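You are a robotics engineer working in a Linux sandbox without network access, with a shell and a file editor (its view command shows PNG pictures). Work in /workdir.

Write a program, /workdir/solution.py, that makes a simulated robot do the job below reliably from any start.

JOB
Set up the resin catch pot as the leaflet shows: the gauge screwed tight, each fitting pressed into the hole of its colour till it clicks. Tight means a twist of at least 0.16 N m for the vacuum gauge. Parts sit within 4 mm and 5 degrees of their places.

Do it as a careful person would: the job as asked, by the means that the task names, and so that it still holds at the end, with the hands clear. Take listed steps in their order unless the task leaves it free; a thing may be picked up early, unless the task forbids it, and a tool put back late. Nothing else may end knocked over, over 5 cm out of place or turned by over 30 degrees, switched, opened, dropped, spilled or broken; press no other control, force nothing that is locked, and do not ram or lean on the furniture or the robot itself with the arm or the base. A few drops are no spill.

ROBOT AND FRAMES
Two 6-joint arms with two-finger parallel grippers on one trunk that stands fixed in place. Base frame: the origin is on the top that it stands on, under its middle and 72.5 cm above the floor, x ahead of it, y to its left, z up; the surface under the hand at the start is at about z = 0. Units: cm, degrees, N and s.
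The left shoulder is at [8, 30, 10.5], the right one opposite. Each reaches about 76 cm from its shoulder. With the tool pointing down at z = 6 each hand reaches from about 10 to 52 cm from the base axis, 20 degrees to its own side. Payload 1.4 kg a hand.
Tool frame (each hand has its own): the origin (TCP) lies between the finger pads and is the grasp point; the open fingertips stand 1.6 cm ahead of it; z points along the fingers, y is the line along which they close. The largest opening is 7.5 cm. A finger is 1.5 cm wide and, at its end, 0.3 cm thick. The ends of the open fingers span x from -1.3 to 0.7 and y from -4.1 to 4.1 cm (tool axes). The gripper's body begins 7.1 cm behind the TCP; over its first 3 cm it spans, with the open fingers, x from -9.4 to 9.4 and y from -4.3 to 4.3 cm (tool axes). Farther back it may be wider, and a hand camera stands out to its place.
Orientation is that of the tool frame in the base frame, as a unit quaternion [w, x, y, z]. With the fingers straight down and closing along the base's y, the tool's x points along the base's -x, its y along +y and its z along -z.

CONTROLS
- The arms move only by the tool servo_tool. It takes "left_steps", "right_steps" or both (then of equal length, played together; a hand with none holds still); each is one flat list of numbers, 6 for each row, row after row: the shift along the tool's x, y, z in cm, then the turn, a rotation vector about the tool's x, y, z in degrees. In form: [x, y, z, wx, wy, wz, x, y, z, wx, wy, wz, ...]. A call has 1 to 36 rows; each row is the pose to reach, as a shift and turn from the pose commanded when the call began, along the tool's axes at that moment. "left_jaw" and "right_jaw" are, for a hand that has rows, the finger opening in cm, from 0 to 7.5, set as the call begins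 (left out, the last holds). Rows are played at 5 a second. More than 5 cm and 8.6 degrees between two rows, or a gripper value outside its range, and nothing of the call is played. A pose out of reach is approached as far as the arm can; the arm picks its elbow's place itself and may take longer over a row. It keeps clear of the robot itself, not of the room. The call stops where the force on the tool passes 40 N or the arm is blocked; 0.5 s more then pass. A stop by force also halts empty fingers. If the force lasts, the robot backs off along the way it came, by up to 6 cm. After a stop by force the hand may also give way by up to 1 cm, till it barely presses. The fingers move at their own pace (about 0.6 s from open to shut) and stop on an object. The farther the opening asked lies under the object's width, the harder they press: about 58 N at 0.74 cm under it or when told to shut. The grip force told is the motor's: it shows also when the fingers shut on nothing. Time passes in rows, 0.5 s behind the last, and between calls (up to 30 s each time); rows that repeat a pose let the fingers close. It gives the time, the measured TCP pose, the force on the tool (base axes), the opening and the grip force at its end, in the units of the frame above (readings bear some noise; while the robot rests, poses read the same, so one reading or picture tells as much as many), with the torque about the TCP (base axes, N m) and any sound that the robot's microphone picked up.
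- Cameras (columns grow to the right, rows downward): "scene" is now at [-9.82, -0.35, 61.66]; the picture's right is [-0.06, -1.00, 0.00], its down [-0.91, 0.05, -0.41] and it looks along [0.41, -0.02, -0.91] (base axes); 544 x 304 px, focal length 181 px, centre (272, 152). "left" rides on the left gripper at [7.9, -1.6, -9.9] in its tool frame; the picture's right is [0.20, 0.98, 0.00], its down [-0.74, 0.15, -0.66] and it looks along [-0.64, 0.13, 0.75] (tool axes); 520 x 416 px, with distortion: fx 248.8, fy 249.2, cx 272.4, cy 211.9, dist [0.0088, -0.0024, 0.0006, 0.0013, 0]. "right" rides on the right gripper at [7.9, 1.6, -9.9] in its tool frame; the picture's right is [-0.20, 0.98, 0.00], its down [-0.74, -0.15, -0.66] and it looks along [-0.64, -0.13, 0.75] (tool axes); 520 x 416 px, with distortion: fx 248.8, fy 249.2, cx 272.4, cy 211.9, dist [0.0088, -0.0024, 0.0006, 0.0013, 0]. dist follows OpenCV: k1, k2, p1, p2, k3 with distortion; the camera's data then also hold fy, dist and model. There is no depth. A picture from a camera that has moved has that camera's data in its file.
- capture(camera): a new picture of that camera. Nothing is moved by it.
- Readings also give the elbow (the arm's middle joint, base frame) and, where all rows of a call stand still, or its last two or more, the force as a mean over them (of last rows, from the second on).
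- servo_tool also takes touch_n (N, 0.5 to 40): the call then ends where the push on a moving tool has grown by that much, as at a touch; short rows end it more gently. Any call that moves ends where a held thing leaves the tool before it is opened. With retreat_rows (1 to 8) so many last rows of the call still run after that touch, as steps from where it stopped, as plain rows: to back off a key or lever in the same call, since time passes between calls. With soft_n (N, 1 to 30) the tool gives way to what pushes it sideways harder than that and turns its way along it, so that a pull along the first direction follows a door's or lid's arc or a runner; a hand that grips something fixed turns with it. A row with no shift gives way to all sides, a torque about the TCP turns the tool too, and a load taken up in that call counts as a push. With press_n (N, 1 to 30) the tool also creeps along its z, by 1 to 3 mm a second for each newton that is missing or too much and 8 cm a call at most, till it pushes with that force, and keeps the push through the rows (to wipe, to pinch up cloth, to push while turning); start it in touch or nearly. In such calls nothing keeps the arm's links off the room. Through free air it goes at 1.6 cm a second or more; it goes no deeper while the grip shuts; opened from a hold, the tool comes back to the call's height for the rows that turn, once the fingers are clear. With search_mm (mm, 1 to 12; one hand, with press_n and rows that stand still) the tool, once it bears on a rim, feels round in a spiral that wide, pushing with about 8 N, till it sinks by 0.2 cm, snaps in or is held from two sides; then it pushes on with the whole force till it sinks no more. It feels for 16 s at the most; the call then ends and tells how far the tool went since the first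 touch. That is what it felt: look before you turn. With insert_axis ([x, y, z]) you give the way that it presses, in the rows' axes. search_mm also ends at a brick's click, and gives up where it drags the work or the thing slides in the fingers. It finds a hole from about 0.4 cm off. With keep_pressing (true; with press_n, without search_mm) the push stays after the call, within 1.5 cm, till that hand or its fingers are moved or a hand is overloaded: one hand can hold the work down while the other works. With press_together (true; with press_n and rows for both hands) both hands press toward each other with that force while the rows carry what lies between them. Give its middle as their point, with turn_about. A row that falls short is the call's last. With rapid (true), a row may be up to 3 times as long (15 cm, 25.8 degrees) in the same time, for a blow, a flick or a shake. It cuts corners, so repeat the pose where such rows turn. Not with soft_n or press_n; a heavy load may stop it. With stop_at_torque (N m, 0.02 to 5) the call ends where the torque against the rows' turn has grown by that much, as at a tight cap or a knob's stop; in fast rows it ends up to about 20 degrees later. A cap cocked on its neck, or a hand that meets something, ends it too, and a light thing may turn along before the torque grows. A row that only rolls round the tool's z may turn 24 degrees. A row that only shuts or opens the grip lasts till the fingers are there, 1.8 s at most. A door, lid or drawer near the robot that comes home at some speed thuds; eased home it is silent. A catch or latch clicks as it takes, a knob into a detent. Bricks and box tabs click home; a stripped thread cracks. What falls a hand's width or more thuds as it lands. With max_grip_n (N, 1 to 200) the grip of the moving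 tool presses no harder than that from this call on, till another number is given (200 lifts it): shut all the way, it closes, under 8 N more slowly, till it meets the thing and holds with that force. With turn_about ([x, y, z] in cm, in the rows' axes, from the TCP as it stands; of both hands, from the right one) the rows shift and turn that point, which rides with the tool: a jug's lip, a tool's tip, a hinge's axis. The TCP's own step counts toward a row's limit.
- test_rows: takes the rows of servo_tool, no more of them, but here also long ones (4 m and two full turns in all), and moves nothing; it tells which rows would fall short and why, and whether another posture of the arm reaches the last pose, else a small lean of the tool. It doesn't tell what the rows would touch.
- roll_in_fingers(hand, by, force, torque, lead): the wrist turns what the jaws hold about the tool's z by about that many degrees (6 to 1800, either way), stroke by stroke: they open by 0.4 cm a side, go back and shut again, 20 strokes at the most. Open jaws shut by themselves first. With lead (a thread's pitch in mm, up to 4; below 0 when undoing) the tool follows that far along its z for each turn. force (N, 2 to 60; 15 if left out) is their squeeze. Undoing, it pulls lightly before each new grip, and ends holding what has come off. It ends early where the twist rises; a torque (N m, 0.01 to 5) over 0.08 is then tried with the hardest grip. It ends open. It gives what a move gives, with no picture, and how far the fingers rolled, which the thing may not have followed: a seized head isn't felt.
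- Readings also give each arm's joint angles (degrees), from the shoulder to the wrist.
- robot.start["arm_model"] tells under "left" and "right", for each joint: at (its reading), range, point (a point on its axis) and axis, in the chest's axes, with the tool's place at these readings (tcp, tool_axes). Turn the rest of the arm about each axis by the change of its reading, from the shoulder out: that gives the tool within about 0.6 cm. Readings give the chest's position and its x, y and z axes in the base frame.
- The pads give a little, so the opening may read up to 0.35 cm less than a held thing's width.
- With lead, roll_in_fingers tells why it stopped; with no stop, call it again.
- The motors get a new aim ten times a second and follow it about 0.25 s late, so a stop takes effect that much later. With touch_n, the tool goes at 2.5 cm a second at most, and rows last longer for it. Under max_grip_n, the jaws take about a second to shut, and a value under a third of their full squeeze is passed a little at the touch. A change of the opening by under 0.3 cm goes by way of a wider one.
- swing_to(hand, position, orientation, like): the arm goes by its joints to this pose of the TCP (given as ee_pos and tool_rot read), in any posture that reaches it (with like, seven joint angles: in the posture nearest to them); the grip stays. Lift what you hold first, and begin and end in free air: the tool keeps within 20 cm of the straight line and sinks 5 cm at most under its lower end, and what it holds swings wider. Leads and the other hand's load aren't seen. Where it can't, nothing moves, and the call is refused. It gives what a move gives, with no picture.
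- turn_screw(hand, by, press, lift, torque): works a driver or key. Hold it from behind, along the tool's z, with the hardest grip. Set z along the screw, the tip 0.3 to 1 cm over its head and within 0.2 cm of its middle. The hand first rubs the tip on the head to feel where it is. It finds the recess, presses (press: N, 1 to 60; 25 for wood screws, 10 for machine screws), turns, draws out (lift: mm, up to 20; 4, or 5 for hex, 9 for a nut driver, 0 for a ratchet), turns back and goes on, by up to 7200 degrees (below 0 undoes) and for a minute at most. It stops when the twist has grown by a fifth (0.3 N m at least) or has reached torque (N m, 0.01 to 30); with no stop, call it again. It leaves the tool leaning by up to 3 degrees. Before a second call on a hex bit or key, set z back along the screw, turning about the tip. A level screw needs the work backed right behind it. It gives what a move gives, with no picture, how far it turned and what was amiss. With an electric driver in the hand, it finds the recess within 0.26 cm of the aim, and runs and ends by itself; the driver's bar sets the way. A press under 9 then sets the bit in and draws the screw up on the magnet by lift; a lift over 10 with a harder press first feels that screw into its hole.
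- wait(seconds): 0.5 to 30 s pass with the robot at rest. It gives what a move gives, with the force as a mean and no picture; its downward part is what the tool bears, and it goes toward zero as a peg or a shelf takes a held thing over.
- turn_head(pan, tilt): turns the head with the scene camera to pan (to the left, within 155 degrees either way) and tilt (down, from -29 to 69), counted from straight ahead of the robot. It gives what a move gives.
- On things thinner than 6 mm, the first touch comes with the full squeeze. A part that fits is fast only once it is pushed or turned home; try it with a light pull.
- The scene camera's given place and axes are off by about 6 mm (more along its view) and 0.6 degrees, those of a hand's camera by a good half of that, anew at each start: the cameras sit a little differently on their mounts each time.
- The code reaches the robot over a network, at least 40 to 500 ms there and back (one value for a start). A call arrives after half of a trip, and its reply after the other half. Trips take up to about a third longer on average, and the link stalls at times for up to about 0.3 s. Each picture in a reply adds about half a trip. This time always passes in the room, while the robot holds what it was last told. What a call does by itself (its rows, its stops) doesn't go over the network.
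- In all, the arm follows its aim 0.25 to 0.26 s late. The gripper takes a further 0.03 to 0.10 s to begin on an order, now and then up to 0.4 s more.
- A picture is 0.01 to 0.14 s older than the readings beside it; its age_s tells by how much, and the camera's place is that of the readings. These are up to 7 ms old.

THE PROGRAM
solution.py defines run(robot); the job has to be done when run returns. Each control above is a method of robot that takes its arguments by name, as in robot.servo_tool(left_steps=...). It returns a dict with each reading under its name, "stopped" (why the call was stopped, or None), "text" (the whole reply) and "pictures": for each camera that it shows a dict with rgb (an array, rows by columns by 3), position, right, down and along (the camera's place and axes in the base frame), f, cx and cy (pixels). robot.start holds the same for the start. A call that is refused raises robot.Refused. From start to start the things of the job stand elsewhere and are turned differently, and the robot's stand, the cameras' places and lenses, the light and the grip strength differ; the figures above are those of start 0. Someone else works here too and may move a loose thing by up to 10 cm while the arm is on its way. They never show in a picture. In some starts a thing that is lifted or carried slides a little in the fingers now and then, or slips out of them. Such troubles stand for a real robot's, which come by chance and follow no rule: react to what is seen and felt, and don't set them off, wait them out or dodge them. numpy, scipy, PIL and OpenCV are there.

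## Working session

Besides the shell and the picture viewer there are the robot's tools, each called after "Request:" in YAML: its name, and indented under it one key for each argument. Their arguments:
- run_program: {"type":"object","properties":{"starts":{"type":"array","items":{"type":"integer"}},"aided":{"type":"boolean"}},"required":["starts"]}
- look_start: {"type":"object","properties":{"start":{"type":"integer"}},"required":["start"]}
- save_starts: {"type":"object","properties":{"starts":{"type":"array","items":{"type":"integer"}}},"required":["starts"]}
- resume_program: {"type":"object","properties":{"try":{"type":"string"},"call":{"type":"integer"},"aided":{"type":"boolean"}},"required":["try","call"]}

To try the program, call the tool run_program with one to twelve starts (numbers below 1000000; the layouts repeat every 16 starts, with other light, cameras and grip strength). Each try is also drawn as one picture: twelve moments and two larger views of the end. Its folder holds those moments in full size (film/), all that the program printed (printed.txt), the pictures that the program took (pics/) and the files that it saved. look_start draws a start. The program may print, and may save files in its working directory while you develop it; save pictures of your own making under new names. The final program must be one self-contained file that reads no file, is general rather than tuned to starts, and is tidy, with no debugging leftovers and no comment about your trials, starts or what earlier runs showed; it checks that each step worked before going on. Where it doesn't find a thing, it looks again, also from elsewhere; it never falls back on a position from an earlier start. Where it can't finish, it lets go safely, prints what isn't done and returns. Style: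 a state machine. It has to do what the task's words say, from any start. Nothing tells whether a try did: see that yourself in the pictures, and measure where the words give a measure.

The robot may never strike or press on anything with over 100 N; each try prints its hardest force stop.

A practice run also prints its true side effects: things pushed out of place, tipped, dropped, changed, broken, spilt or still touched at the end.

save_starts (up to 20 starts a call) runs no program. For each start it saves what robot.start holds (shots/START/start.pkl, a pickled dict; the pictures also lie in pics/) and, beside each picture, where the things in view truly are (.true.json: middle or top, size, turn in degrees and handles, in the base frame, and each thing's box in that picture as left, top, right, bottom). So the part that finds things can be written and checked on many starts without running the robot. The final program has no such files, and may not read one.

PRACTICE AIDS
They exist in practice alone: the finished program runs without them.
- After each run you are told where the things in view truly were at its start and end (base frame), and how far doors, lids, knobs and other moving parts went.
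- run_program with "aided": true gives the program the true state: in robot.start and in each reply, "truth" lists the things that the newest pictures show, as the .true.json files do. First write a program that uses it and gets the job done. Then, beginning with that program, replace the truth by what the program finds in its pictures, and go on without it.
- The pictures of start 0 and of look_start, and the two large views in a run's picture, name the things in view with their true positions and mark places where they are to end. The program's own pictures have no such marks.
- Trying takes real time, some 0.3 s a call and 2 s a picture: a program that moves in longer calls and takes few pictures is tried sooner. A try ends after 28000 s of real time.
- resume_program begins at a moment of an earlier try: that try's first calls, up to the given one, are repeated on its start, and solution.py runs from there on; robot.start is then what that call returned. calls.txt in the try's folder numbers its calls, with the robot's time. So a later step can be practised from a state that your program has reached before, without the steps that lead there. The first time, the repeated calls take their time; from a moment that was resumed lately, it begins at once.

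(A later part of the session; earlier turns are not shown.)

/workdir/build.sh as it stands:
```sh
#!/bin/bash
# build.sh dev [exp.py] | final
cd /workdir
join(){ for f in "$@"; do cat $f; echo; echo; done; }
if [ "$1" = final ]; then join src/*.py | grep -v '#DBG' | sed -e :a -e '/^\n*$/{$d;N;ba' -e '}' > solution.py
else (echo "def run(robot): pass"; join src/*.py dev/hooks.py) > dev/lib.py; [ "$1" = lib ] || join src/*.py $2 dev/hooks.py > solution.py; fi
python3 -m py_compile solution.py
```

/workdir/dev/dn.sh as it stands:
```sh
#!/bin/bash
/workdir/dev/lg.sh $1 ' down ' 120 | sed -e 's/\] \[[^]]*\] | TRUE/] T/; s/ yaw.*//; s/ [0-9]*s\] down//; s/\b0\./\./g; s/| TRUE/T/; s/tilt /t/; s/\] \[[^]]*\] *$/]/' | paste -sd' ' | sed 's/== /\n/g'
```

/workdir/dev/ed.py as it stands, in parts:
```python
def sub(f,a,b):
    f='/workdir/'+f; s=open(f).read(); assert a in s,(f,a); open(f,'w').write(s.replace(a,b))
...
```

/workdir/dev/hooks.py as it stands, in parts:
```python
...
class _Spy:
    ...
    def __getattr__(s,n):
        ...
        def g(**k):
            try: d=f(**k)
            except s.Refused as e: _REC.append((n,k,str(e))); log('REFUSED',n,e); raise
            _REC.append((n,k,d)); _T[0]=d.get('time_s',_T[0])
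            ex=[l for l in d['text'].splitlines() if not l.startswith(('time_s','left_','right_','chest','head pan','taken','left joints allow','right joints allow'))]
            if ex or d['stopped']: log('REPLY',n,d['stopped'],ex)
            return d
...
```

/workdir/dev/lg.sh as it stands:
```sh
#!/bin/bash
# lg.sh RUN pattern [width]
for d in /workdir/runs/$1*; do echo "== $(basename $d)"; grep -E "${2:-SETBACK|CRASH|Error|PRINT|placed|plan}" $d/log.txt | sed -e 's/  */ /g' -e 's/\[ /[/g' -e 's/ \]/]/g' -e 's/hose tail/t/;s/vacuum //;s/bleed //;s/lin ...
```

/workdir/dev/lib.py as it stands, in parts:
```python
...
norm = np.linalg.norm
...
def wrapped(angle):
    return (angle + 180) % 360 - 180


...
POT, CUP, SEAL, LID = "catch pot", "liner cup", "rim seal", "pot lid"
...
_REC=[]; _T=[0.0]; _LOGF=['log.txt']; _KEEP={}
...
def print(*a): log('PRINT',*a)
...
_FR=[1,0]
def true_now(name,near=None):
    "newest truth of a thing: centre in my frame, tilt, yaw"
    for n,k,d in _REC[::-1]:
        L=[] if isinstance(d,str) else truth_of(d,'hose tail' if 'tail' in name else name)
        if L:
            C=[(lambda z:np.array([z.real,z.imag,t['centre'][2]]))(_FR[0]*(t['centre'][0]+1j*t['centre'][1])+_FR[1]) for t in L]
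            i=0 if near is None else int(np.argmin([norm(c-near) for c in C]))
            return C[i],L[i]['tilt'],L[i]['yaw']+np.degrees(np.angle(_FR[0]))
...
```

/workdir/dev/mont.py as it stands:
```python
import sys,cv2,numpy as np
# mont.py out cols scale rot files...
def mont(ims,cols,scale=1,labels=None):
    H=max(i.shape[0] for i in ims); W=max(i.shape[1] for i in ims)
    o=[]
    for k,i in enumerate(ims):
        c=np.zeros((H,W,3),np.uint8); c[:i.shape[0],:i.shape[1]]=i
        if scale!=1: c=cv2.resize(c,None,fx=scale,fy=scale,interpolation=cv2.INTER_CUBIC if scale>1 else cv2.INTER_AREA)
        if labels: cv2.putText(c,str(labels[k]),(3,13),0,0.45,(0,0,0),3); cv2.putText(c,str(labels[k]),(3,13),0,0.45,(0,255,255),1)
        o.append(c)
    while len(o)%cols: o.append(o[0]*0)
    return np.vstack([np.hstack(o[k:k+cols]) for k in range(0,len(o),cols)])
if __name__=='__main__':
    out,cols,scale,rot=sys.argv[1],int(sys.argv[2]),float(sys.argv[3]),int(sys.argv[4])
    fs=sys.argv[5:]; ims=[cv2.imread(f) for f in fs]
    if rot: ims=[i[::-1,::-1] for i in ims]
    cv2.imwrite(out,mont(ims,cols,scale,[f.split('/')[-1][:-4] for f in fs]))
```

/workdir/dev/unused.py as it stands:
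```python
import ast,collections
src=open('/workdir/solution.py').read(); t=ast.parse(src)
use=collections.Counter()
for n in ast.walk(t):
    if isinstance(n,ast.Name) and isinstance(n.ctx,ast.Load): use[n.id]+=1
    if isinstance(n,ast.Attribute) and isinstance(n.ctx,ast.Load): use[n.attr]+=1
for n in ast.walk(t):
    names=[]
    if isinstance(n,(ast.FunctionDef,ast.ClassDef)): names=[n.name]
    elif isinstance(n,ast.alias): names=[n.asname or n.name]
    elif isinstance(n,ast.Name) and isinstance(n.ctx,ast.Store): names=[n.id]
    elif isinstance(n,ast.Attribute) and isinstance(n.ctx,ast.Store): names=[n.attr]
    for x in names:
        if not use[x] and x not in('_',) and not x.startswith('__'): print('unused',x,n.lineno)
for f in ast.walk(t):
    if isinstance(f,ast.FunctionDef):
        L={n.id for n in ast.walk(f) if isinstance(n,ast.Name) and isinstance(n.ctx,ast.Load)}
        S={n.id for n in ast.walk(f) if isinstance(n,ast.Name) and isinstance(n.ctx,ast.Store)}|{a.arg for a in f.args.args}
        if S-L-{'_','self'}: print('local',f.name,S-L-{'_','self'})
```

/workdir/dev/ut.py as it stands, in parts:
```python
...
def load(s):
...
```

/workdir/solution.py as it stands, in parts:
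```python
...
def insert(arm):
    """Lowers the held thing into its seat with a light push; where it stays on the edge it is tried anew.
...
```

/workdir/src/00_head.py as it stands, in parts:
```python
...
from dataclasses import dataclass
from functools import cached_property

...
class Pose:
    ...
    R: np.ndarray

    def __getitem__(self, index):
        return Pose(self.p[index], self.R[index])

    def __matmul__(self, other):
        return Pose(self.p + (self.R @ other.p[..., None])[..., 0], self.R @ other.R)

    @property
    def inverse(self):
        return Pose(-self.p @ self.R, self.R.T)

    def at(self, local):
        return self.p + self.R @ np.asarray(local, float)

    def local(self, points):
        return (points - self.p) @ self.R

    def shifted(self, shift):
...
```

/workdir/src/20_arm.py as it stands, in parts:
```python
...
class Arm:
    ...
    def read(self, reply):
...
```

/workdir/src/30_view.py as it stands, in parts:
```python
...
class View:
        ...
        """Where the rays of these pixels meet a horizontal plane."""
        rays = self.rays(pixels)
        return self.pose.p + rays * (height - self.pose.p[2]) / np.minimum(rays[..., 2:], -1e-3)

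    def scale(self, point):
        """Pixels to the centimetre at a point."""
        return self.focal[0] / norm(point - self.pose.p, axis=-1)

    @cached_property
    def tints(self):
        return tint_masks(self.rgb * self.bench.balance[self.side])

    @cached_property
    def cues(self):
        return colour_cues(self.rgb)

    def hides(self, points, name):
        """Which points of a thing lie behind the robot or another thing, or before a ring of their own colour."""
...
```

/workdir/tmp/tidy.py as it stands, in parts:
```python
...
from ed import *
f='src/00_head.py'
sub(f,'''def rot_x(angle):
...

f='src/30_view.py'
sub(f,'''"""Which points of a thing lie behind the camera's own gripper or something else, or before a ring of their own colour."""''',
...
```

```bash
cd /workdir && python3 - <<'E'
import sys; sys.path.insert(0,'dev')
from ed import *
sub('src/30_view.py','''    @cached_property
    def cues(self):''','''    @property
    @lru_cache(maxsize=4)
    def cues(self):''')
sub('src/00_head.py','import cached_property','import cached_property, lru_cache')
E
./build.sh final; python3 dev/mem.py 026_start130 | tail -7; awk 'length>120' solution.py; python3 dev/unused.py; ./build.sh dev; sed -i "s/'right joints allow'))/'right joints allow','stops so far'))/" dev/hooks.py; ./build.sh dev
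```

```text
find (281, 349) 1.2s
find (300, 349) 0.7s
chart_clutter (342, 349) 0.4s
plan_transfer (342, 349) 0.5s
plan_transfer (343, 349) 0.9s
plan_transfer (343, 349) 0.5s
plan_transfer (343, 349) 6.2s
```

Request:
run_program:
  starts: [128,135,136,139,140,142,143,154]
  aided: true

```text
start 128: the program ran to its end; ended at 843 s after 422 calls; force stops 0; side effects: none; picture: runs/027_start128/film.png
truly, at the start (base frame, cm): catch pot middle [25.8, 16.4, 4.3], turned -88.0 degrees; liner cup middle [40.8, 11.1, 3.3], turned -144.0 degrees; rim seal middle [19.7, -2.7, 0.7], turned 24.0 degrees; pot lid middle [40.5, -2.1, 1.7], turned -88.0 degrees; vacuum gauge middle [34.7, -28.4, 2.4], turned -71.0 degrees; hose tail middle [47.7, -17.2, 2.3], turned -96.0 degrees; hose tail middle [13.3, -20.9, 2.3], turned -79.0 degrees; bleed valve middle [55.1, -21.6, 1.8], turned 9.0 degrees; fittings block middle [31.8, -17.5, 0.9], turned -90.0 degrees; balsa core block middle [31.8, -44.5, 1.0], turned -93.0 degrees; leaflet middle [59.5, 13.0, 13.3], turned -90.0 degrees; balsa core block middle [31.8, -54.0, 1.0], turned -87.0 degrees; foam core block middle [20.8, -54.0, 1.0], turned -95.0 degrees; plywood hard point middle [9.8, -44.5, 1.0], turned -94.0 degrees; plywood hard point middle [9.8, -54.0, 1.0], turned -86.0 degrees
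truly, at the end (base frame, cm): catch pot middle [25.8, 16.4, 4.3], turned -88.0 degrees; liner cup middle [25.7, 16.4, 4.2], turned -127.0 degrees; rim seal middle [25.9, 16.4, 8.3], turned 56.0 degrees; pot lid middle [25.9, 16.5, 10.0], turned -88.0 degrees; vacuum gauge middle [25.9, 16.5, 13.0], turned 5.0 degrees; hose tail middle [25.0, 21.2, 11.2], turned -78.0 degrees; hose tail middle [25.2, 11.7, 11.2], turned -19.0 degrees; bleed valve middle [30.8, 16.6, 10.7], turned 163.0 degrees; foam core block middle [20.8, -54.0, 1.0], turned -95.0 degrees; foam core block middle [20.8, -44.5, 1.0], turned -85.0 degrees; balsa core block middle [31.8, -54.0, 1.0], turned -87.0 degrees; balsa core block middle [31.8, -44.5, 1.0], turned -93.0 degrees; plywood hard point middle [9.8, -54.0, 1.0], turned -86.0 degrees; plywood hard point middle [9.8, -44.5, 1.0], turned -94.0 degrees; light cover middle [36.8, 66.0, 1.0], turned -90.0 degrees; fittings block middle [31.8, -17.5, 0.9], turned -90.0 degrees

start 135: the program ran to its end; ended at 735 s after 351 calls; force stops 0; side effects: none; picture: runs/027_start135/film.png
truly, at the start (base frame, cm): catch pot middle [37.5, 15.8, 4.3], turned -110.0 degrees; liner cup middle [33.1, 34.0, 3.3], turned 36.0 degrees; rim seal middle [20.5, -3.7, 0.7], turned -82.0 degrees; pot lid middle [41.3, -3.0, 1.7], turned -90.0 degrees; vacuum gauge middle [25.9, -28.1, 2.4], turned 79.0 degrees; hose tail middle [18.4, 9.4, 2.3], turned -50.0 degrees; hose tail middle [46.7, -16.6, 2.3], turned -52.0 degrees; bleed valve middle [7.9, -12.2, 1.8], turned -91.0 degrees; fittings block middle [31.8, -17.5, 0.9], turned -90.0 degrees; balsa core block middle [31.8, -44.5, 1.0], turned -93.0 degrees;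 leaflet middle [59.5, 13.0, 13.3], turned -90.0 degrees; foam core block middle [20.8, -54.0, 1.0], turned -95.0 degrees; plywood hard point middle [9.8, -44.5, 1.0], turned -94.0 degrees; cover nut middle [22.8, 60.0, 1.2], turned -90.0 degrees; light cover middle [36.8, 66.0, 1.0], turned -90.0 degrees; plywood hard point middle [9.8, -54.0, 1.0], turned -86.0 degrees
truly, at the end (base frame, cm): catch pot middle [37.5, 15.8, 4.3], turned -110.0 degrees; liner cup middle [37.4, 15.8, 4.2], turned 1.0 degrees; rim seal middle [37.4, 15.9, 8.3], turned -28.0 degrees; pot lid middle [37.2, 15.9, 10.0], turned -111.0 degrees; vacuum gauge middle [37.2, 15.9, 13.0], turned 148.0 degrees; hose tail middle [38.1, 20.6, 11.2], turned -40.0 degrees; hose tail middle [34.8, 11.7, 11.2], turned -14.0 degrees; bleed valve middle [41.7, 14.2, 10.7], turned 53.0 degrees; foam core block middle [20.8, -54.0, 1.0], turned -95.0 degrees; foam core block middle [20.8, -44.5, 1.0], turned -85.0 degrees; balsa core block middle [31.8, -54.0, 1.0], turned -87.0 degrees; balsa core block middle [31.8, -44.5, 1.0], turned -93.0 degrees; light cover middle [36.8, 66.0, 1.0], turned -90.0 degrees; fittings block middle [31.8, -17.5, 0.9], turned -90.0 degrees; leaflet middle [51.7, -79.0, 13.3], turned -90.0 degrees

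start 136: the program ran to its end; ended at 873 s after 384 calls; force stops 0; side effects: none; picture: runs/027_start136/film.png
truly, at the start (base frame, cm): catch pot middle [26.0, 16.3, 4.3], turned 96.0 degrees; liner cup middle [28.8, 29.3, 3.3], turned 174.0 degrees; rim seal middle [24.8, -8.0, 0.7], turned -90.0 degrees; pot lid middle [41.0, -5.6, 1.7], turned -91.0 degrees; vacuum gauge middle [37.8, -21.3, 2.4], turned 101.0 degrees; hose tail middle [50.1, -30.5, 2.3], turned 166.0 degrees; hose tail middle [9.1, 9.5, 2.3], turned -91.0 degrees; bleed valve middle [55.1, -25.7, 1.8], turned 126.0 degrees; fittings block middle [24.9, -24.0, 0.9], turned -89.0 degrees; balsa core block middle [31.8, -49.5, 1.0], turned -93.0 degrees; leaflet middle [59.5, 8.0, 13.3], turned -90.0 degrees; foam core block middle [20.8, -49.5, 1.0], turned -85.0 degrees; cover nut middle [22.8, 55.0, 1.2], turned -90.0 degrees; balsa core block middle [31.8, -59.0, 1.0], turned -87.0 degrees; light cover middle [36.8, 61.0, 1.0], turned -90.0 degrees; cover nut middle [24.8, 61.0, 1.2], turned -90.0 degrees
truly, at the end (base frame, cm): catch pot middle [26.0, 16.3, 4.3], turned 95.0 degrees; liner cup middle [26.0, 16.2, 4.2], turned 103.0 degrees; rim seal middle [26.1, 16.3, 8.3], turned -59.0 degrees; pot lid middle [26.2, 16.3, 10.0], turned 94.0 degrees; vacuum gauge middle [26.2, 16.3, 13.0], turned 150.0 degrees; hose tail middle [27.4, 11.7, 11.2], turned -100.0 degrees; hose tail middle [26.7, 21.1, 11.2], turned -72.0 degrees; bleed valve middle [21.4, 16.0, 10.7], turned 144.0 degrees; foam core block middle [20.8, -49.5, 1.0], turned -85.0 degrees; balsa core block middle [31.8, -49.5, 1.0], turned -93.0 degrees; foam core block middle [20.8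, -59.0, 1.0], turned -95.0 degrees; balsa core block middle [31.8, -59.0, 1.0], turned -87.0 degrees; plywood hard point middle [9.8, -59.0, 1.0], turned -86.0 degrees; light cover middle [36.8, 61.0, 1.0], turned -90.0 degrees; fittings block middle [24.9, -24.0, 0.9], turned -89.0 degrees

start 139: the program ran to its end; ended at 967 s after 450 calls; force stops 0; side effects: none; picture: runs/027_start139/film.png
truly, at the start (base frame, cm): catch pot middle [30.3, 19.0, 4.3], turned -108.0 degrees; liner cup middle [8.0, 13.4, 3.3], turned -143.0 degrees; rim seal middle [17.5, -6.6, 0.7], turned 12.0 degrees; pot lid middle [36.3, -8.0, 1.7], turned -90.0 degrees; vacuum gauge middle [54.1, -20.6, 2.4], turned 46.0 degrees; hose tail middle [18.2, -32.5, 2.3], turned 19.0 degrees; hose tail middle [18.1, 11.7, 2.3], turned -92.0 degrees; bleed valve middle [45.0, -23.9, 1.8], turned 125.0 degrees; fittings block middle [26.8, -22.5, 0.9], turned -90.0 degrees; leaflet middle [55.1, 8.1, 13.3], turned -90.0 degrees; balsa core block middle [26.8, -49.5, 1.0], turned -93.0 degrees; foam core block middle [15.8, -49.5, 1.0], turned -85.0 degrees; balsa core block middle [26.8, -59.0, 1.0], turned -87.0 degrees; light cover middle [31.8, 61.0, 1.0], turned -90.0 degrees; cover nut middle [17.8, 55.0, 1.2], turned -90.0 degrees; cover nut middle [19.8, 61.0, 1.2], turned -90.0 degrees
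truly, at the end (base frame, cm): catch pot middle [30.3, 19.0, 4.3], turned -109.0 degrees; liner cup middle [30.4, 19.0, 4.2], turned -135.0 degrees; rim seal middle [30.3, 19.0, 8.3], turned 66.0 degrees; pot lid middle [30.2, 18.9, 10.0], turned -110.0 degrees; vacuum gauge middle [30.2, 18.9, 13.0], turned -139.0 degrees; hose tail middle [31.1, 23.6, 11.2], turned 74.0 degrees; hose tail middle [27.8, 14.8, 11.2], turned -68.0 degrees; bleed valve middle [34.7, 17.2, 10.7], turned -152.0 degrees; balsa core block middle [26.8, -49.5, 1.0], turned -93.0 degrees; balsa core block middle [26.8, -59.0, 1.0], turned -87.0 degrees; foam core block middle [15.8, -59.0, 1.0], turned -95.0 degrees; light cover middle [31.8, 61.0, 1.0], turned -90.0 degrees; cover nut middle [17.8, 67.0, 1.2], turned -90.0 degrees; plywood hard point middle [4.8, -49.5, 1.0], turned -94.0 degrees; plywood hard point middle [4.8, -59.0, 1.0], turned -86.0 degrees; fittings block middle [26.8, -22.5, 0.9], turned -90.0 degrees

start 140: the program ran to its end; ended at 894 s after 443 calls; force stops 0; side effects: none; picture: runs/027_start140/film.png
truly, at the start (base frame, cm): catch pot middle [38.1, 24.3, 4.3], turned 93.0 degrees; liner cup middle [21.0, 18.0, 3.3], turned -70.0 degrees; rim seal middle [22.6, -2.8, 0.7], turned -98.0 degrees; pot lid middle [46.3, -8.0, 1.7], turned -90.0 degrees; vacuum gauge middle [29.2, -31.6, 2.4], turned 152.0 degrees; hose tail middle [54.4, -29.3, 2.3], turned -91.0 degrees; hose tail middle [39.0, 7.4, 2.3], turned 2.0 degrees; bleed valve middle [35.2, -13.5, 1.8], turned 81.0 degrees; fittings block middle [36.8, -22.5, 0.9], turned -90.0 degrees; balsa core block middle [36.8, -49.5, 1.0], turned -93.0 degrees; foam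 core block middle [25.8, -49.5, 1.0], turned -85.0 degrees; balsa core block middle [36.8, -59.0, 1.0], turned -87.0 degrees; leaflet middle [64.5, 8.0, 13.3], turned -90.0 degrees; light cover middle [41.8, 61.0, 1.0], turned -90.0 degrees; plywood hard point middle [14.8, -49.5, 1.0], turned -94.0 degrees; foam core block middle [25.8, -59.0, 1.0], turned -95.0 degrees
truly, at the end (base frame, cm): catch pot middle [38.2, 24.2, 4.3], turned 93.0 degrees; liner cup middle [38.2, 24.3, 4.2], turned -83.0 degrees; rim seal middle [38.1, 24.3, 8.3], turned -50.0 degrees; pot lid middle [37.9, 24.4, 10.0], turned 93.0 degrees; vacuum gauge middle [37.9, 24.4, 13.0], turned -56.0 degrees; hose tail middle [39.0, 19.7, 11.2], turned -14.0 degrees; hose tail middle [38.5, 29.1, 11.2], turned 19.0 degrees; bleed valve middle [33.1, 24.1, 10.7], turned 85.0 degrees; foam core block middle [25.8, -49.5, 1.0], turned -85.0 degrees; foam core block middle [25.8, -59.0, 1.0], turned -95.0 degrees; balsa core block middle [36.8, -49.5, 1.0], turned -93.0 degrees; plywood hard point middle [14.8, -59.0, 1.0], turned -86.0 degrees; balsa core block middle [36.8, -59.0, 1.0], turned -87.0 degrees; light cover middle [41.8, 61.0, 1.0], turned -90.0 degrees; fittings block middle [36.8, -22.5, 0.9], turned -90.0 degrees

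start 142: the program ran to its end; ended at 963 s after 415 calls; force stops 0; side effects: none; picture: runs/027_start142/film.png
truly, at the start (base frame, cm): catch pot middle [28.0, 13.6, 4.3], turned -7.0 degrees; liner cup middle [45.3, 30.2, 3.3], turned -136.0 degrees; rim seal middle [23.4, -6.0, 0.7], turned -14.0 degrees; pot lid middle [44.0, -5.2, 1.7], turned -96.0 degrees; vacuum gauge middle [26.6, -26.6, 2.4], turned 75.0 degrees; hose tail middle [38.1, -35.5, 1.0], turned 166.0 degrees; hose tail middle [25.4, -18.3, 2.3], turned 172.0 degrees; bleed valve middle [42.8, -19.0, 1.8], turned -92.0 degrees; fittings block middle [39.3, -27.7, 0.9], turned -102.0 degrees; balsa core block middle [36.8, -49.5, 1.0], turned -93.0 degrees; cover nut middle [27.8, 55.0, 1.2], turned -90.0 degrees; leaflet middle [64.4, 6.2, 13.3], turned -90.0 degrees; light cover middle [41.8, 61.0, 1.0], turned -90.0 degrees; plywood hard point middle [14.8, -49.5, 1.0], turned -94.0 degrees; foam core block middle [25.8, -59.0, 1.0], turned -95.0 degrees; cover nut middle [29.8, 61.0, 1.2], turned -90.0 degrees
truly, at the end (base frame, cm): catch pot middle [28.1, 13.6, 4.3], turned -7.0 degrees; liner cup middle [28.2, 13.4, 4.2], turned -171.0 degrees; rim seal middle [28.2, 13.5, 8.3], turned 9.0 degrees; pot lid middle [28.3, 13.5, 10.0], turned -8.0 degrees; vacuum gauge middle [28.3, 13.5, 13.0], turned 172.0 degrees; hose tail middle [23.5, 13.3, 11.2], turned 115.0 degrees; hose tail middle [32.8, 12.0, 11.2], turned 135.0 degrees; bleed valve middle [28.9, 18.3, 10.8], turned -113.0 degrees; foam core block middle [25.8, -49.5, 1.0], turned -85.0 degrees; cover nut middle [27.8, 55.0, 1.2], turned -90.0 degrees; foam core block middle [25.8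, -59.0, 1.0], turned -95.0 degrees; cover nut middle [29.8, 61.0, 1.2], turned -90.0 degrees; balsa core block middle [36.8, -49.5, 1.0], turned -93.0 degrees; plywood hard point middle [14.8, -59.0, 1.0], turned -86.0 degrees; balsa core block middle [36.8, -59.0, 1.0], turned -87.0 degrees; light cover middle [41.8, 61.0, 1.0], turned -90.0 degrees

start 143: the program ran to its end; ended at 1035 s after 413 calls; force stops 0; side effects: none; picture: runs/027_start143/film.png
truly, at the start (base frame, cm): catch pot middle [26.8, 26.6, 4.3], turned -30.0 degrees; liner cup middle [26.5, 10.7, 3.3], turned -99.0 degrees; rim seal middle [29.8, -18.0, 0.7], turned -90.0 degrees; pot lid middle [46.2, -19.6, 1.7], turned -90.0 degrees; vacuum gauge middle [23.3, -36.1, 2.4], turned -165.0 degrees; hose tail middle [58.6, -38.7, 2.3], turned -93.0 degrees; hose tail middle [23.8, -6.7, 2.3], turned -95.0 degrees; bleed valve middle [39.8, -45.9, 1.8], turned 20.0 degrees; fittings block middle [35.2, -33.1, 0.9], turned -90.0 degrees; light cover middle [41.8, 51.0, 1.0], turned -90.0 degrees; cover nut middle [27.8, 57.0, 1.2], turned -90.0 degrees; balsa core block middle [36.8, -59.5, 1.0], turned -93.0 degrees; foam core block middle [25.8, -59.5, 1.0], turned -85.0 degrees; leaflet middle [64.5, -2.0, 13.3], turned -90.0 degrees; plywood hard point middle [14.8, -59.5, 1.0], turned -94.0 degrees; balsa core block middle [36.8, -69.0, 1.0], turned -87.0 degrees
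truly, at the end (base frame, cm): catch pot middle [26.8, 26.6, 4.3], turned -30.0 degrees; liner cup middle [26.8, 26.6, 4.2], turned -23.0 degrees; rim seal middle [26.8, 26.5, 8.3], turned -105.0 degrees; pot lid middle [26.7, 26.7, 10.0], turned -32.0 degrees; vacuum gauge middle [26.7, 26.7, 13.0], turned -137.0 degrees; hose tail middle [22.3, 28.4, 11.2], turned 25.0 degrees; hose tail middle [30.3, 23.5, 11.2], turned -53.0 degrees; bleed valve middle [29.3, 30.8, 10.7], turned -87.0 degrees; cover nut middle [27.8, 45.0, 1.2], turned -90.0 degrees; cover nut middle [29.8, 51.0, 1.2], turned -90.0 degrees; cover nut middle [27.8, 57.0, 1.2], turned -90.0 degrees; foam core block middle [25.8, -59.5, 1.0], turned -85.0 degrees; plywood hard point middle [14.8, -59.5, 1.0], turned -94.0 degrees; balsa core block middle [36.8, -59.5, 1.0], turned -93.0 degrees; light cover middle [41.8, 51.0, 1.0], turned -90.0 degrees; foam core block middle [25.8, -69.0, 1.0], turned -95.0 degrees

start 154: the program ran to its end; ended at 847 s after 407 calls; force stops 0; side effects: none; picture: runs/027_start154/film.png
truly, at the start (base frame, cm): catch pot middle [30.7, 13.2, 4.3], turned -125.0 degrees; liner cup middle [47.0, 19.5, 3.3], turned -14.0 degrees; rim seal middle [28.0, -6.8, 0.7], turned -90.0 degrees; pot lid middle [46.3, -8.0, 1.7], turned -90.0 degrees; vacuum gauge middle [61.3, -22.6, 2.4], turned 84.0 degrees; hose tail middle [25.8, -30.3, 2.3], turned -42.0 degrees; hose tail middle [13.9, -7.6, 2.3], turned -142.0 degrees; bleed valve middle [25.2, -20.2, 1.8], turned 23.0 degrees; fittings block middle [41.7, -27.4, 0.9], turned -68.0 degrees; balsa core block middle [36.8, -49.5, 1.0], turned -93.0 degrees; foam core block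 middle [25.8, -49.5, 1.0], turned -85.0 degrees; cover nut middle [27.8, 55.0, 1.2], turned -90.0 degrees; leaflet middle [64.5, 8.0, 13.3], turned -90.0 degrees; balsa core block middle [36.8, -59.0, 1.0], turned -87.0 degrees; light cover middle [41.8, 61.0, 1.0], turned -90.0 degrees; plywood hard point middle [14.8, -49.5, 1.0], turned -94.0 degrees
truly, at the end (base frame, cm): catch pot middle [30.7, 13.2, 4.3], turned -125.0 degrees; liner cup middle [30.6, 13.2, 4.2], turned -35.0 degrees; rim seal middle [30.7, 13.1, 8.3], turned -69.0 degrees; pot lid middle [30.8, 13.0, 10.0], turned -126.0 degrees; vacuum gauge middle [30.8, 13.0, 13.0], turned -49.0 degrees; hose tail middle [32.9, 17.3, 11.2], turned -76.0 degrees; hose tail middle [27.3, 9.6, 11.2], turned -160.0 degrees; bleed valve middle [34.7, 10.1, 10.7], turned 64.0 degrees; cover nut middle [27.8, 55.0, 1.2], turned -90.0 degrees; foam core block middle [25.8, -49.5, 1.0], turned -85.0 degrees; plywood hard point middle [14.8, -49.5, 1.0], turned -94.0 degrees; foam core block middle [25.8, -59.0, 1.0], turned -95.0 degrees; cover nut middle [29.8, 61.0, 1.2], turned -90.0 degrees; plywood hard point middle [14.8, -59.0, 1.0], turned -86.0 degrees; balsa core block middle [36.8, -49.5, 1.0], turned -93.0 degrees; balsa core block middle [36.8, -59.0, 1.0], turned -87.0 degrees
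```

```bash
cd /workdir; dev/lg.sh 027 'SETBACK|CRASH|PRINT|skew|heard: [^s]|moved while|placed .*(tail|valve)' 200 | head -80; grep -c "heard: snap" runs/027_*/log.txt | tr '\n' ' '; dev/dn.sh 027
```

```text
== 027_start128
[111 240s] SETBACK the lid is not where it was
[280 578s] skew 1.04 0.31 1082.5 | TRUE [0.1 0.1 -0.01] tilt 0 yaw 0 sup -88
== 027_start135
[276 582s] skew 0.92 0.33 1087.0 | TRUE [-0.2 0.1 -0.01] tilt 0 yaw 0 sup -110
== 027_start136
[298 684s] skew 1.35 0.34 1087.5 | TRUE [0.2 -0. -0.01] tilt 0 yaw 0 sup 94
== 027_start139
[153 348s] SETBACK the gauge is not where it was
[328 727s] skew 1.64 0.3 1089.5 | TRUE [-0.1 -0.1 -0.01] tilt 0 yaw -2 sup -108
== 027_start140
[297 609s] skew 0.77 0.29 1089.5 | TRUE [-0.3 0.21 -0.01] tilt 0 yaw 0 sup 91
== 027_start142
[263 618s] skew 1.61 0.35 1084.5 | TRUE [0.1 -0. -0.01] tilt 0 yaw -1 sup -7
== 027_start143
[293 743s] skew 1.52 0.31 1085.0 | TRUE [-0.1 0.1 -0.01] tilt 0 yaw -2 sup -29
== 027_start154
[295 647s] skew 3.07 0.34 1087.5 | TRUE [0.11 -0.2 -0.01] tilt 0 yaw -4 sup -123
[312 675s] skew -0.4 0.33 1092.5 | TRUE [0.11 -0.2 -0.01] tilt 0 yaw -1 sup -123
runs/027_start128/log.txt:3 runs/027_start135/log.txt:3 runs/027_start136/log.txt:3 runs/027_start139/log.txt:3 runs/027_start140/log.txt:3 runs/027_start142/log.txt:3 runs/027_start143/log.txt:3 runs/027_start154/log.txt:3 
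027_start128 [71 cup [-.03 .04 -.03] T [-.1 . .02] t1 [96 seal [-.02 .09 .05] T [. . .2] t2 [146 lid [.05 .04 -.05] T [. . -.01] t0 [171 gauge [.11 .17 .01] T [. .1 .1] t1 [324 valve [-.02 -. .52] T [. -.07 .5] t0 [369 blue t click T [-.03 -.05 .] t0 [417 red t click T [.1 . .] t2 
027_start135 [71 cup [-.13 . .02] T [. . .12] t1 [94 seal [.02 .04 -.02] T [.1 .1 .2] t1 [119 lid [-.08 .04 -.06] T [. . -.01] t1 [165 gauge [.15 -.03 -.01] T [. . .1] t1 [297 valve [.06 -.03 .51] T [.02 .02 .5] t0 [323 blue t click T [-. -.04 .] t0 [346 red t click T [-.02 -.01 .] t1 
027_start136 [73 cup [-.09 -.07 .03] T [-. -.1 .12] t1 [97 seal [-.06 -.12 .2] T [.1 -. .29] t3 [143 lid [-.02 .07 .08] T [.3 -.1 -.01] t0 [169 gauge [.08 .14 .] T [. . .] t0 [321 valve [.01 . .53] T [-.02 .02 .5] t1 [353 blue t click T [-. .03 .] t2 [379 red t click T [.04 .06 .] t1 
027_start139 [71 cup [-.05 .11 -.02] T [. . .02] t0 [98 seal [-.05 .06 -.02] T [-.1 .1 .1] t1 [123 lid [-.02 -.08 -.03] T [. -.1 -.01] t0 [213 gauge [.18 -.03 -.02] T [. . .] t0 [369 valve [-.05 -.01 .59] T [-.01 -.06 .6] t1 [399 blue t [-.02 -.01 .02] T [-.1 .06 .1] t1 [445 red t click T [.07 -.03 .] t0 
027_start140 [72 cup [.01 .02 .09] T [.1 -. .12] t1 [96 seal [.03 -.01 -.01] T [-. -.1 .2] t2 [140 lid [-.01 -.02 -.07] T [. . -.01] t0 [187 gauge [.07 -. .07] T [.1 -. .1] t1 [367 valve [-.02 -.02 .63] T [-.01 -.05 .6] t1 [392 blue t [-.1 .02 .17] T [-.08 .04 .1] t0 [438 red t click T [.12 -.03 .] t1 
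027_start142 [76 cup [. -.09 .] T [.1 -.1 .02] t0 [100 seal [.08 .06 .08] T [.1 -. .1] t1 [125 lid [-.07 .08 -.09] T [.1 .1 -.01] t1 [148 gauge [. .2 .48] T [. .1 .5] t1 [154 gauge [.07 .14 .03] T [. .1 .1] t1 [308 valve [.01 -.04 .47] T [.03 .05 .4] t0 [338 blue t click T [.04 .08 .] t2 [409 red t [-.09 -.03 .15] T [-. -.13 .1] t1 
027_start143 [71 cup [-.13 -.08 .1] T [-. .1 .02] t1 [93 seal [-.06 -.06 .19] T [.1 .1 .29] t2 [138 lid [-.09 .03 -.04] T [.1 .2 -.01] t1 [184 gauge [.1 -.01 .02] T [. . .1] t1 [335 valve [.04 .05 .48] T [-.04 -.07 .5] t1 [360 blue t click T [.03 .01 .] t0 [407 red t [-.03 .03 .19] T [.05 -.1 .1] t2 
027_start154 [74 cup [-.07 .07 -.] T [. . .12] t2 [98 seal [-.01 -.05 .1] T [. -.1 .2] t2 [123 lid [-.04 -.06 -.04] T [. -.1 .09] t2 [178 gauge [.21 .2 -.04] T [. . .1] t1 [333 valve [.29 -.13 .55] T [-.08 .02 .8] t2 [360 blue t click T [.05 -.06 .] t2 [402 red t click T [-. -.01 .] t2
```

```bash
cd /workdir && cat > dev/t27.py <<'E'
import sys; sys.path.insert(0,'dev')
from ut import *
import re
np.set_printoptions(precision=2,suppress=True,linewidth=200)
for run in sorted(glob.glob('runs/'+sys.argv[1]+'/rec.pkl')):
    st,R=pickle.load(open(run,'rb')); L=open(run[:-7]+'log.txt').read()
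    def off(i):
        lib._REC[:]=R[:i]; lib._FR[:]=1,0
        return (true_now(LID)[0]-true_now(POT)[0])[:2], (true_now(SEAL)[0]-true_now(POT)[0])[:2], wrapped(true_now(LID)[2]-true_now(POT)[2])
    a=re.findall(r'\[(\d+) \d+s\] placed pot lid',L); w=re.findall(r'\[(\d+) \d+s\] wrench',L); b=re.findall(r'\[(\d+) \d+s\] skew',L)
    if a and b:
        e=off(len(R))
        print(run[5:-8].ljust(13),'placed %.2f'%norm(off(int(a[-1]))[0]),'gauge %.2f'%norm(off(int(w[0]))[0]),'screwed %.2f'%norm(off(int(b[-1])+1)[0]),'end %.2f'%norm(e[0]),*e)
E
python3 dev/t27.py '02[013467]_*'
```

```text
020_start14   placed 0.22 gauge 0.22 screwed 0.22 end 0.22 [0.2 0.1] [0.1 0. ] 0.0
020_start15   placed 0.22 gauge 0.22 screwed 0.10 end 0.10 [-0.1  0. ] [ 0.  -0.1] -2.0
020_start2    placed 0.00 gauge 0.14 screwed 0.22 end 0.20 [0.2 0. ] [ 0.1 -0.1] -4.0
020_start3    placed 0.22 gauge 0.22 screwed 0.28 end 0.22 [0.2 0.1] [0.1 0. ] -2.0
020_start4    placed 0.00 gauge 0.10 screwed 0.10 end 0.14 [-0.1 -0.1] [0. 0.] -3.0
020_start6    placed 0.22 gauge 0.14 screwed 0.30 end 0.30 [-0.3  0. ] [-0.1 -0.1] -1.0
021_start16   placed 0.14 gauge 0.14 screwed 0.22 end 0.22 [0.2 0.1] [0.1 0. ] 0.0
021_start21   placed 0.00 gauge 0.00 screwed 0.14 end 0.14 [-0.1  0.1] [0.1 0. ] 0.0
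021_start24   placed 0.10 gauge 0.14 screwed 0.30 end 0.30 [0.  0.3] [0.  0.1] 0.0
021_start25   placed 0.14 gauge 0.14 screwed 0.32 end 0.32 [-0.3  0.1] [-0.1  0. ] -2.0
021_start27   placed 0.10 gauge 0.10 screwed 0.10 end 0.20 [0.2 0. ] [0.1 0. ] -1.0
021_start29   placed 0.22 gauge 0.22 screwed 0.28 end 0.28 [ 0.2 -0.2] [ 0.1 -0.1] -2.0
021_start33   placed 0.10 gauge 0.10 screwed 0.10 end 0.10 [ 0.  -0.1] [ 0.  -0.1] 1.0
021_start39   placed 0.14 gauge 0.22 screwed 0.20 end 0.20 [ 0.  -0.2] [-0.1 -0.1] -1.0
023_start116  placed 0.14 gauge 0.22 screwed 0.10 end 0.10 [0.1 0. ] [0.  0.1] -1.0
023_start119  placed 0.00 gauge 0.00 screwed 0.10 end 0.20 [-0.2  0. ] [0. 0.] -2.0
024_start120  placed 0.14 gauge 0.22 screwed 0.30 end 0.30 [0.  0.3] [0.  0.1] -1.0
024_start121  placed 0.10 gauge 0.20 screwed 0.10 end 0.10 [-0.1  0. ] [ 0.  -0.1] -1.0
024_start122  placed 0.14 gauge 0.14 screwed 0.14 end 0.10 [0.1 0. ] [0.1 0. ] -6.0
024_start123  placed 0.14 gauge 0.14 screwed 0.32 end 0.22 [ 0.1 -0.2] [ 0.1 -0.1] -2.0
024_start124  placed 0.20 gauge 0.20 screwed 0.10 end 0.14 [0.1 0.1] [0.1 0. ] -2.0
024_start125  placed 0.20 gauge 0.30 screwed 0.14 end 0.22 [ 0.2 -0.1] [0.1 0. ] 0.0
024_start126  placed 0.20 gauge 0.22 screwed 0.22 end 0.22 [0.2 0.1] [ 0.1 -0.1] 0.0
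024_start127  placed 0.22 gauge 0.28 screwed 0.22 end 0.20 [0.  0.2] [0.  0.1] -1.0
026_start122  placed 0.14 gauge 0.14 screwed 0.22 end 0.22 [ 0.1 -0.2] [ 0.1 -0.1] -1.0
026_start129  placed 0.10 gauge 0.20 screwed 0.22 end 0.20 [0.2 0. ] [0.1 0. ] -1.0
026_start130  placed 0.14 gauge 0.14 screwed 0.00 end 0.00 [0. 0.] [0.1 0. ] 0.0
026_start131  placed 0.10 gauge 0.22 screwed 0.28 end 0.28 [ 0.2 -0.2] [ 0.1 -0.1] -3.0
026_start132  placed 0.22 gauge 0.20 screwed 0.22 end 0.22 [ 0.2 -0.1] [ 0.1 -0.1] -1.0
026_start133  placed 0.14 gauge 0.14 screwed 0.20 end 0.20 [0.  0.2] [0.1 0. ] 1.0
026_start134  placed 0.20 gauge 0.10 screwed 0.32 end 0.22 [-0.2  0.1] [0.  0.1] 0.0
026_start137  placed 0.20 gauge 0.22 screwed 0.10 end 48.29 [ 10.2 -47.2] [0.1 0. ] -51.0
026_start138  placed 0.10 gauge 0.14 screwed 0.20 end 0.22 [-0.1 -0.2] [ 0.  -0.1] 0.0
026_start141  placed 0.20 gauge 0.22 screwed 0.10 end 0.14 [-0.1  0.1] [0. 0.] -2.0
027_start128  placed 0.00 gauge 0.00 screwed 0.14 end 0.14 [0.1 0.1] [0.1 0. ] 0.0
027_start135  placed 0.00 gauge 0.00 screwed 0.22 end 0.32 [-0.3  0.1] [-0.1  0.1] -1.0
027_start136  placed 0.32 gauge 0.32 screwed 0.20 end 0.20 [0.2 0. ] [0.1 0. ] -1.0
027_start139  placed 0.10 gauge 0.10 screwed 0.14 end 0.14 [-0.1 -0.1] [0. 0.] -1.0
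027_start140  placed 0.00 gauge 0.10 screwed 0.36 end 0.36 [-0.3  0.2] [-0.1  0.1] 0.0
027_start142  placed 0.14 gauge 0.14 screwed 0.10 end 0.22 [ 0.2 -0.1] [ 0.1 -0.1] -1.0
027_start143  placed 0.20 gauge 0.20 screwed 0.14 end 0.14 [-0.1  0.1] [ 0.  -0.1] -2.0
027_start154  placed 0.10 gauge 0.10 screwed 0.22 end 0.22 [ 0.1 -0.2] [ 0.  -0.1] -1.0
```

```bash
cd /workdir && ./build.sh final && wc solution.py && awk 'length>120' solution.py; python3 dev/unused.py; grep -n "DBG\|open(\|pickle\|np.save\|imwrite" solution.py
```

```text
  2145  12817 104689 solution.py
```

```bash
cd /workdir && cp solution.py tmp/final_028.py && cp -r src tmp/src_028
```

```text
(no output)
```

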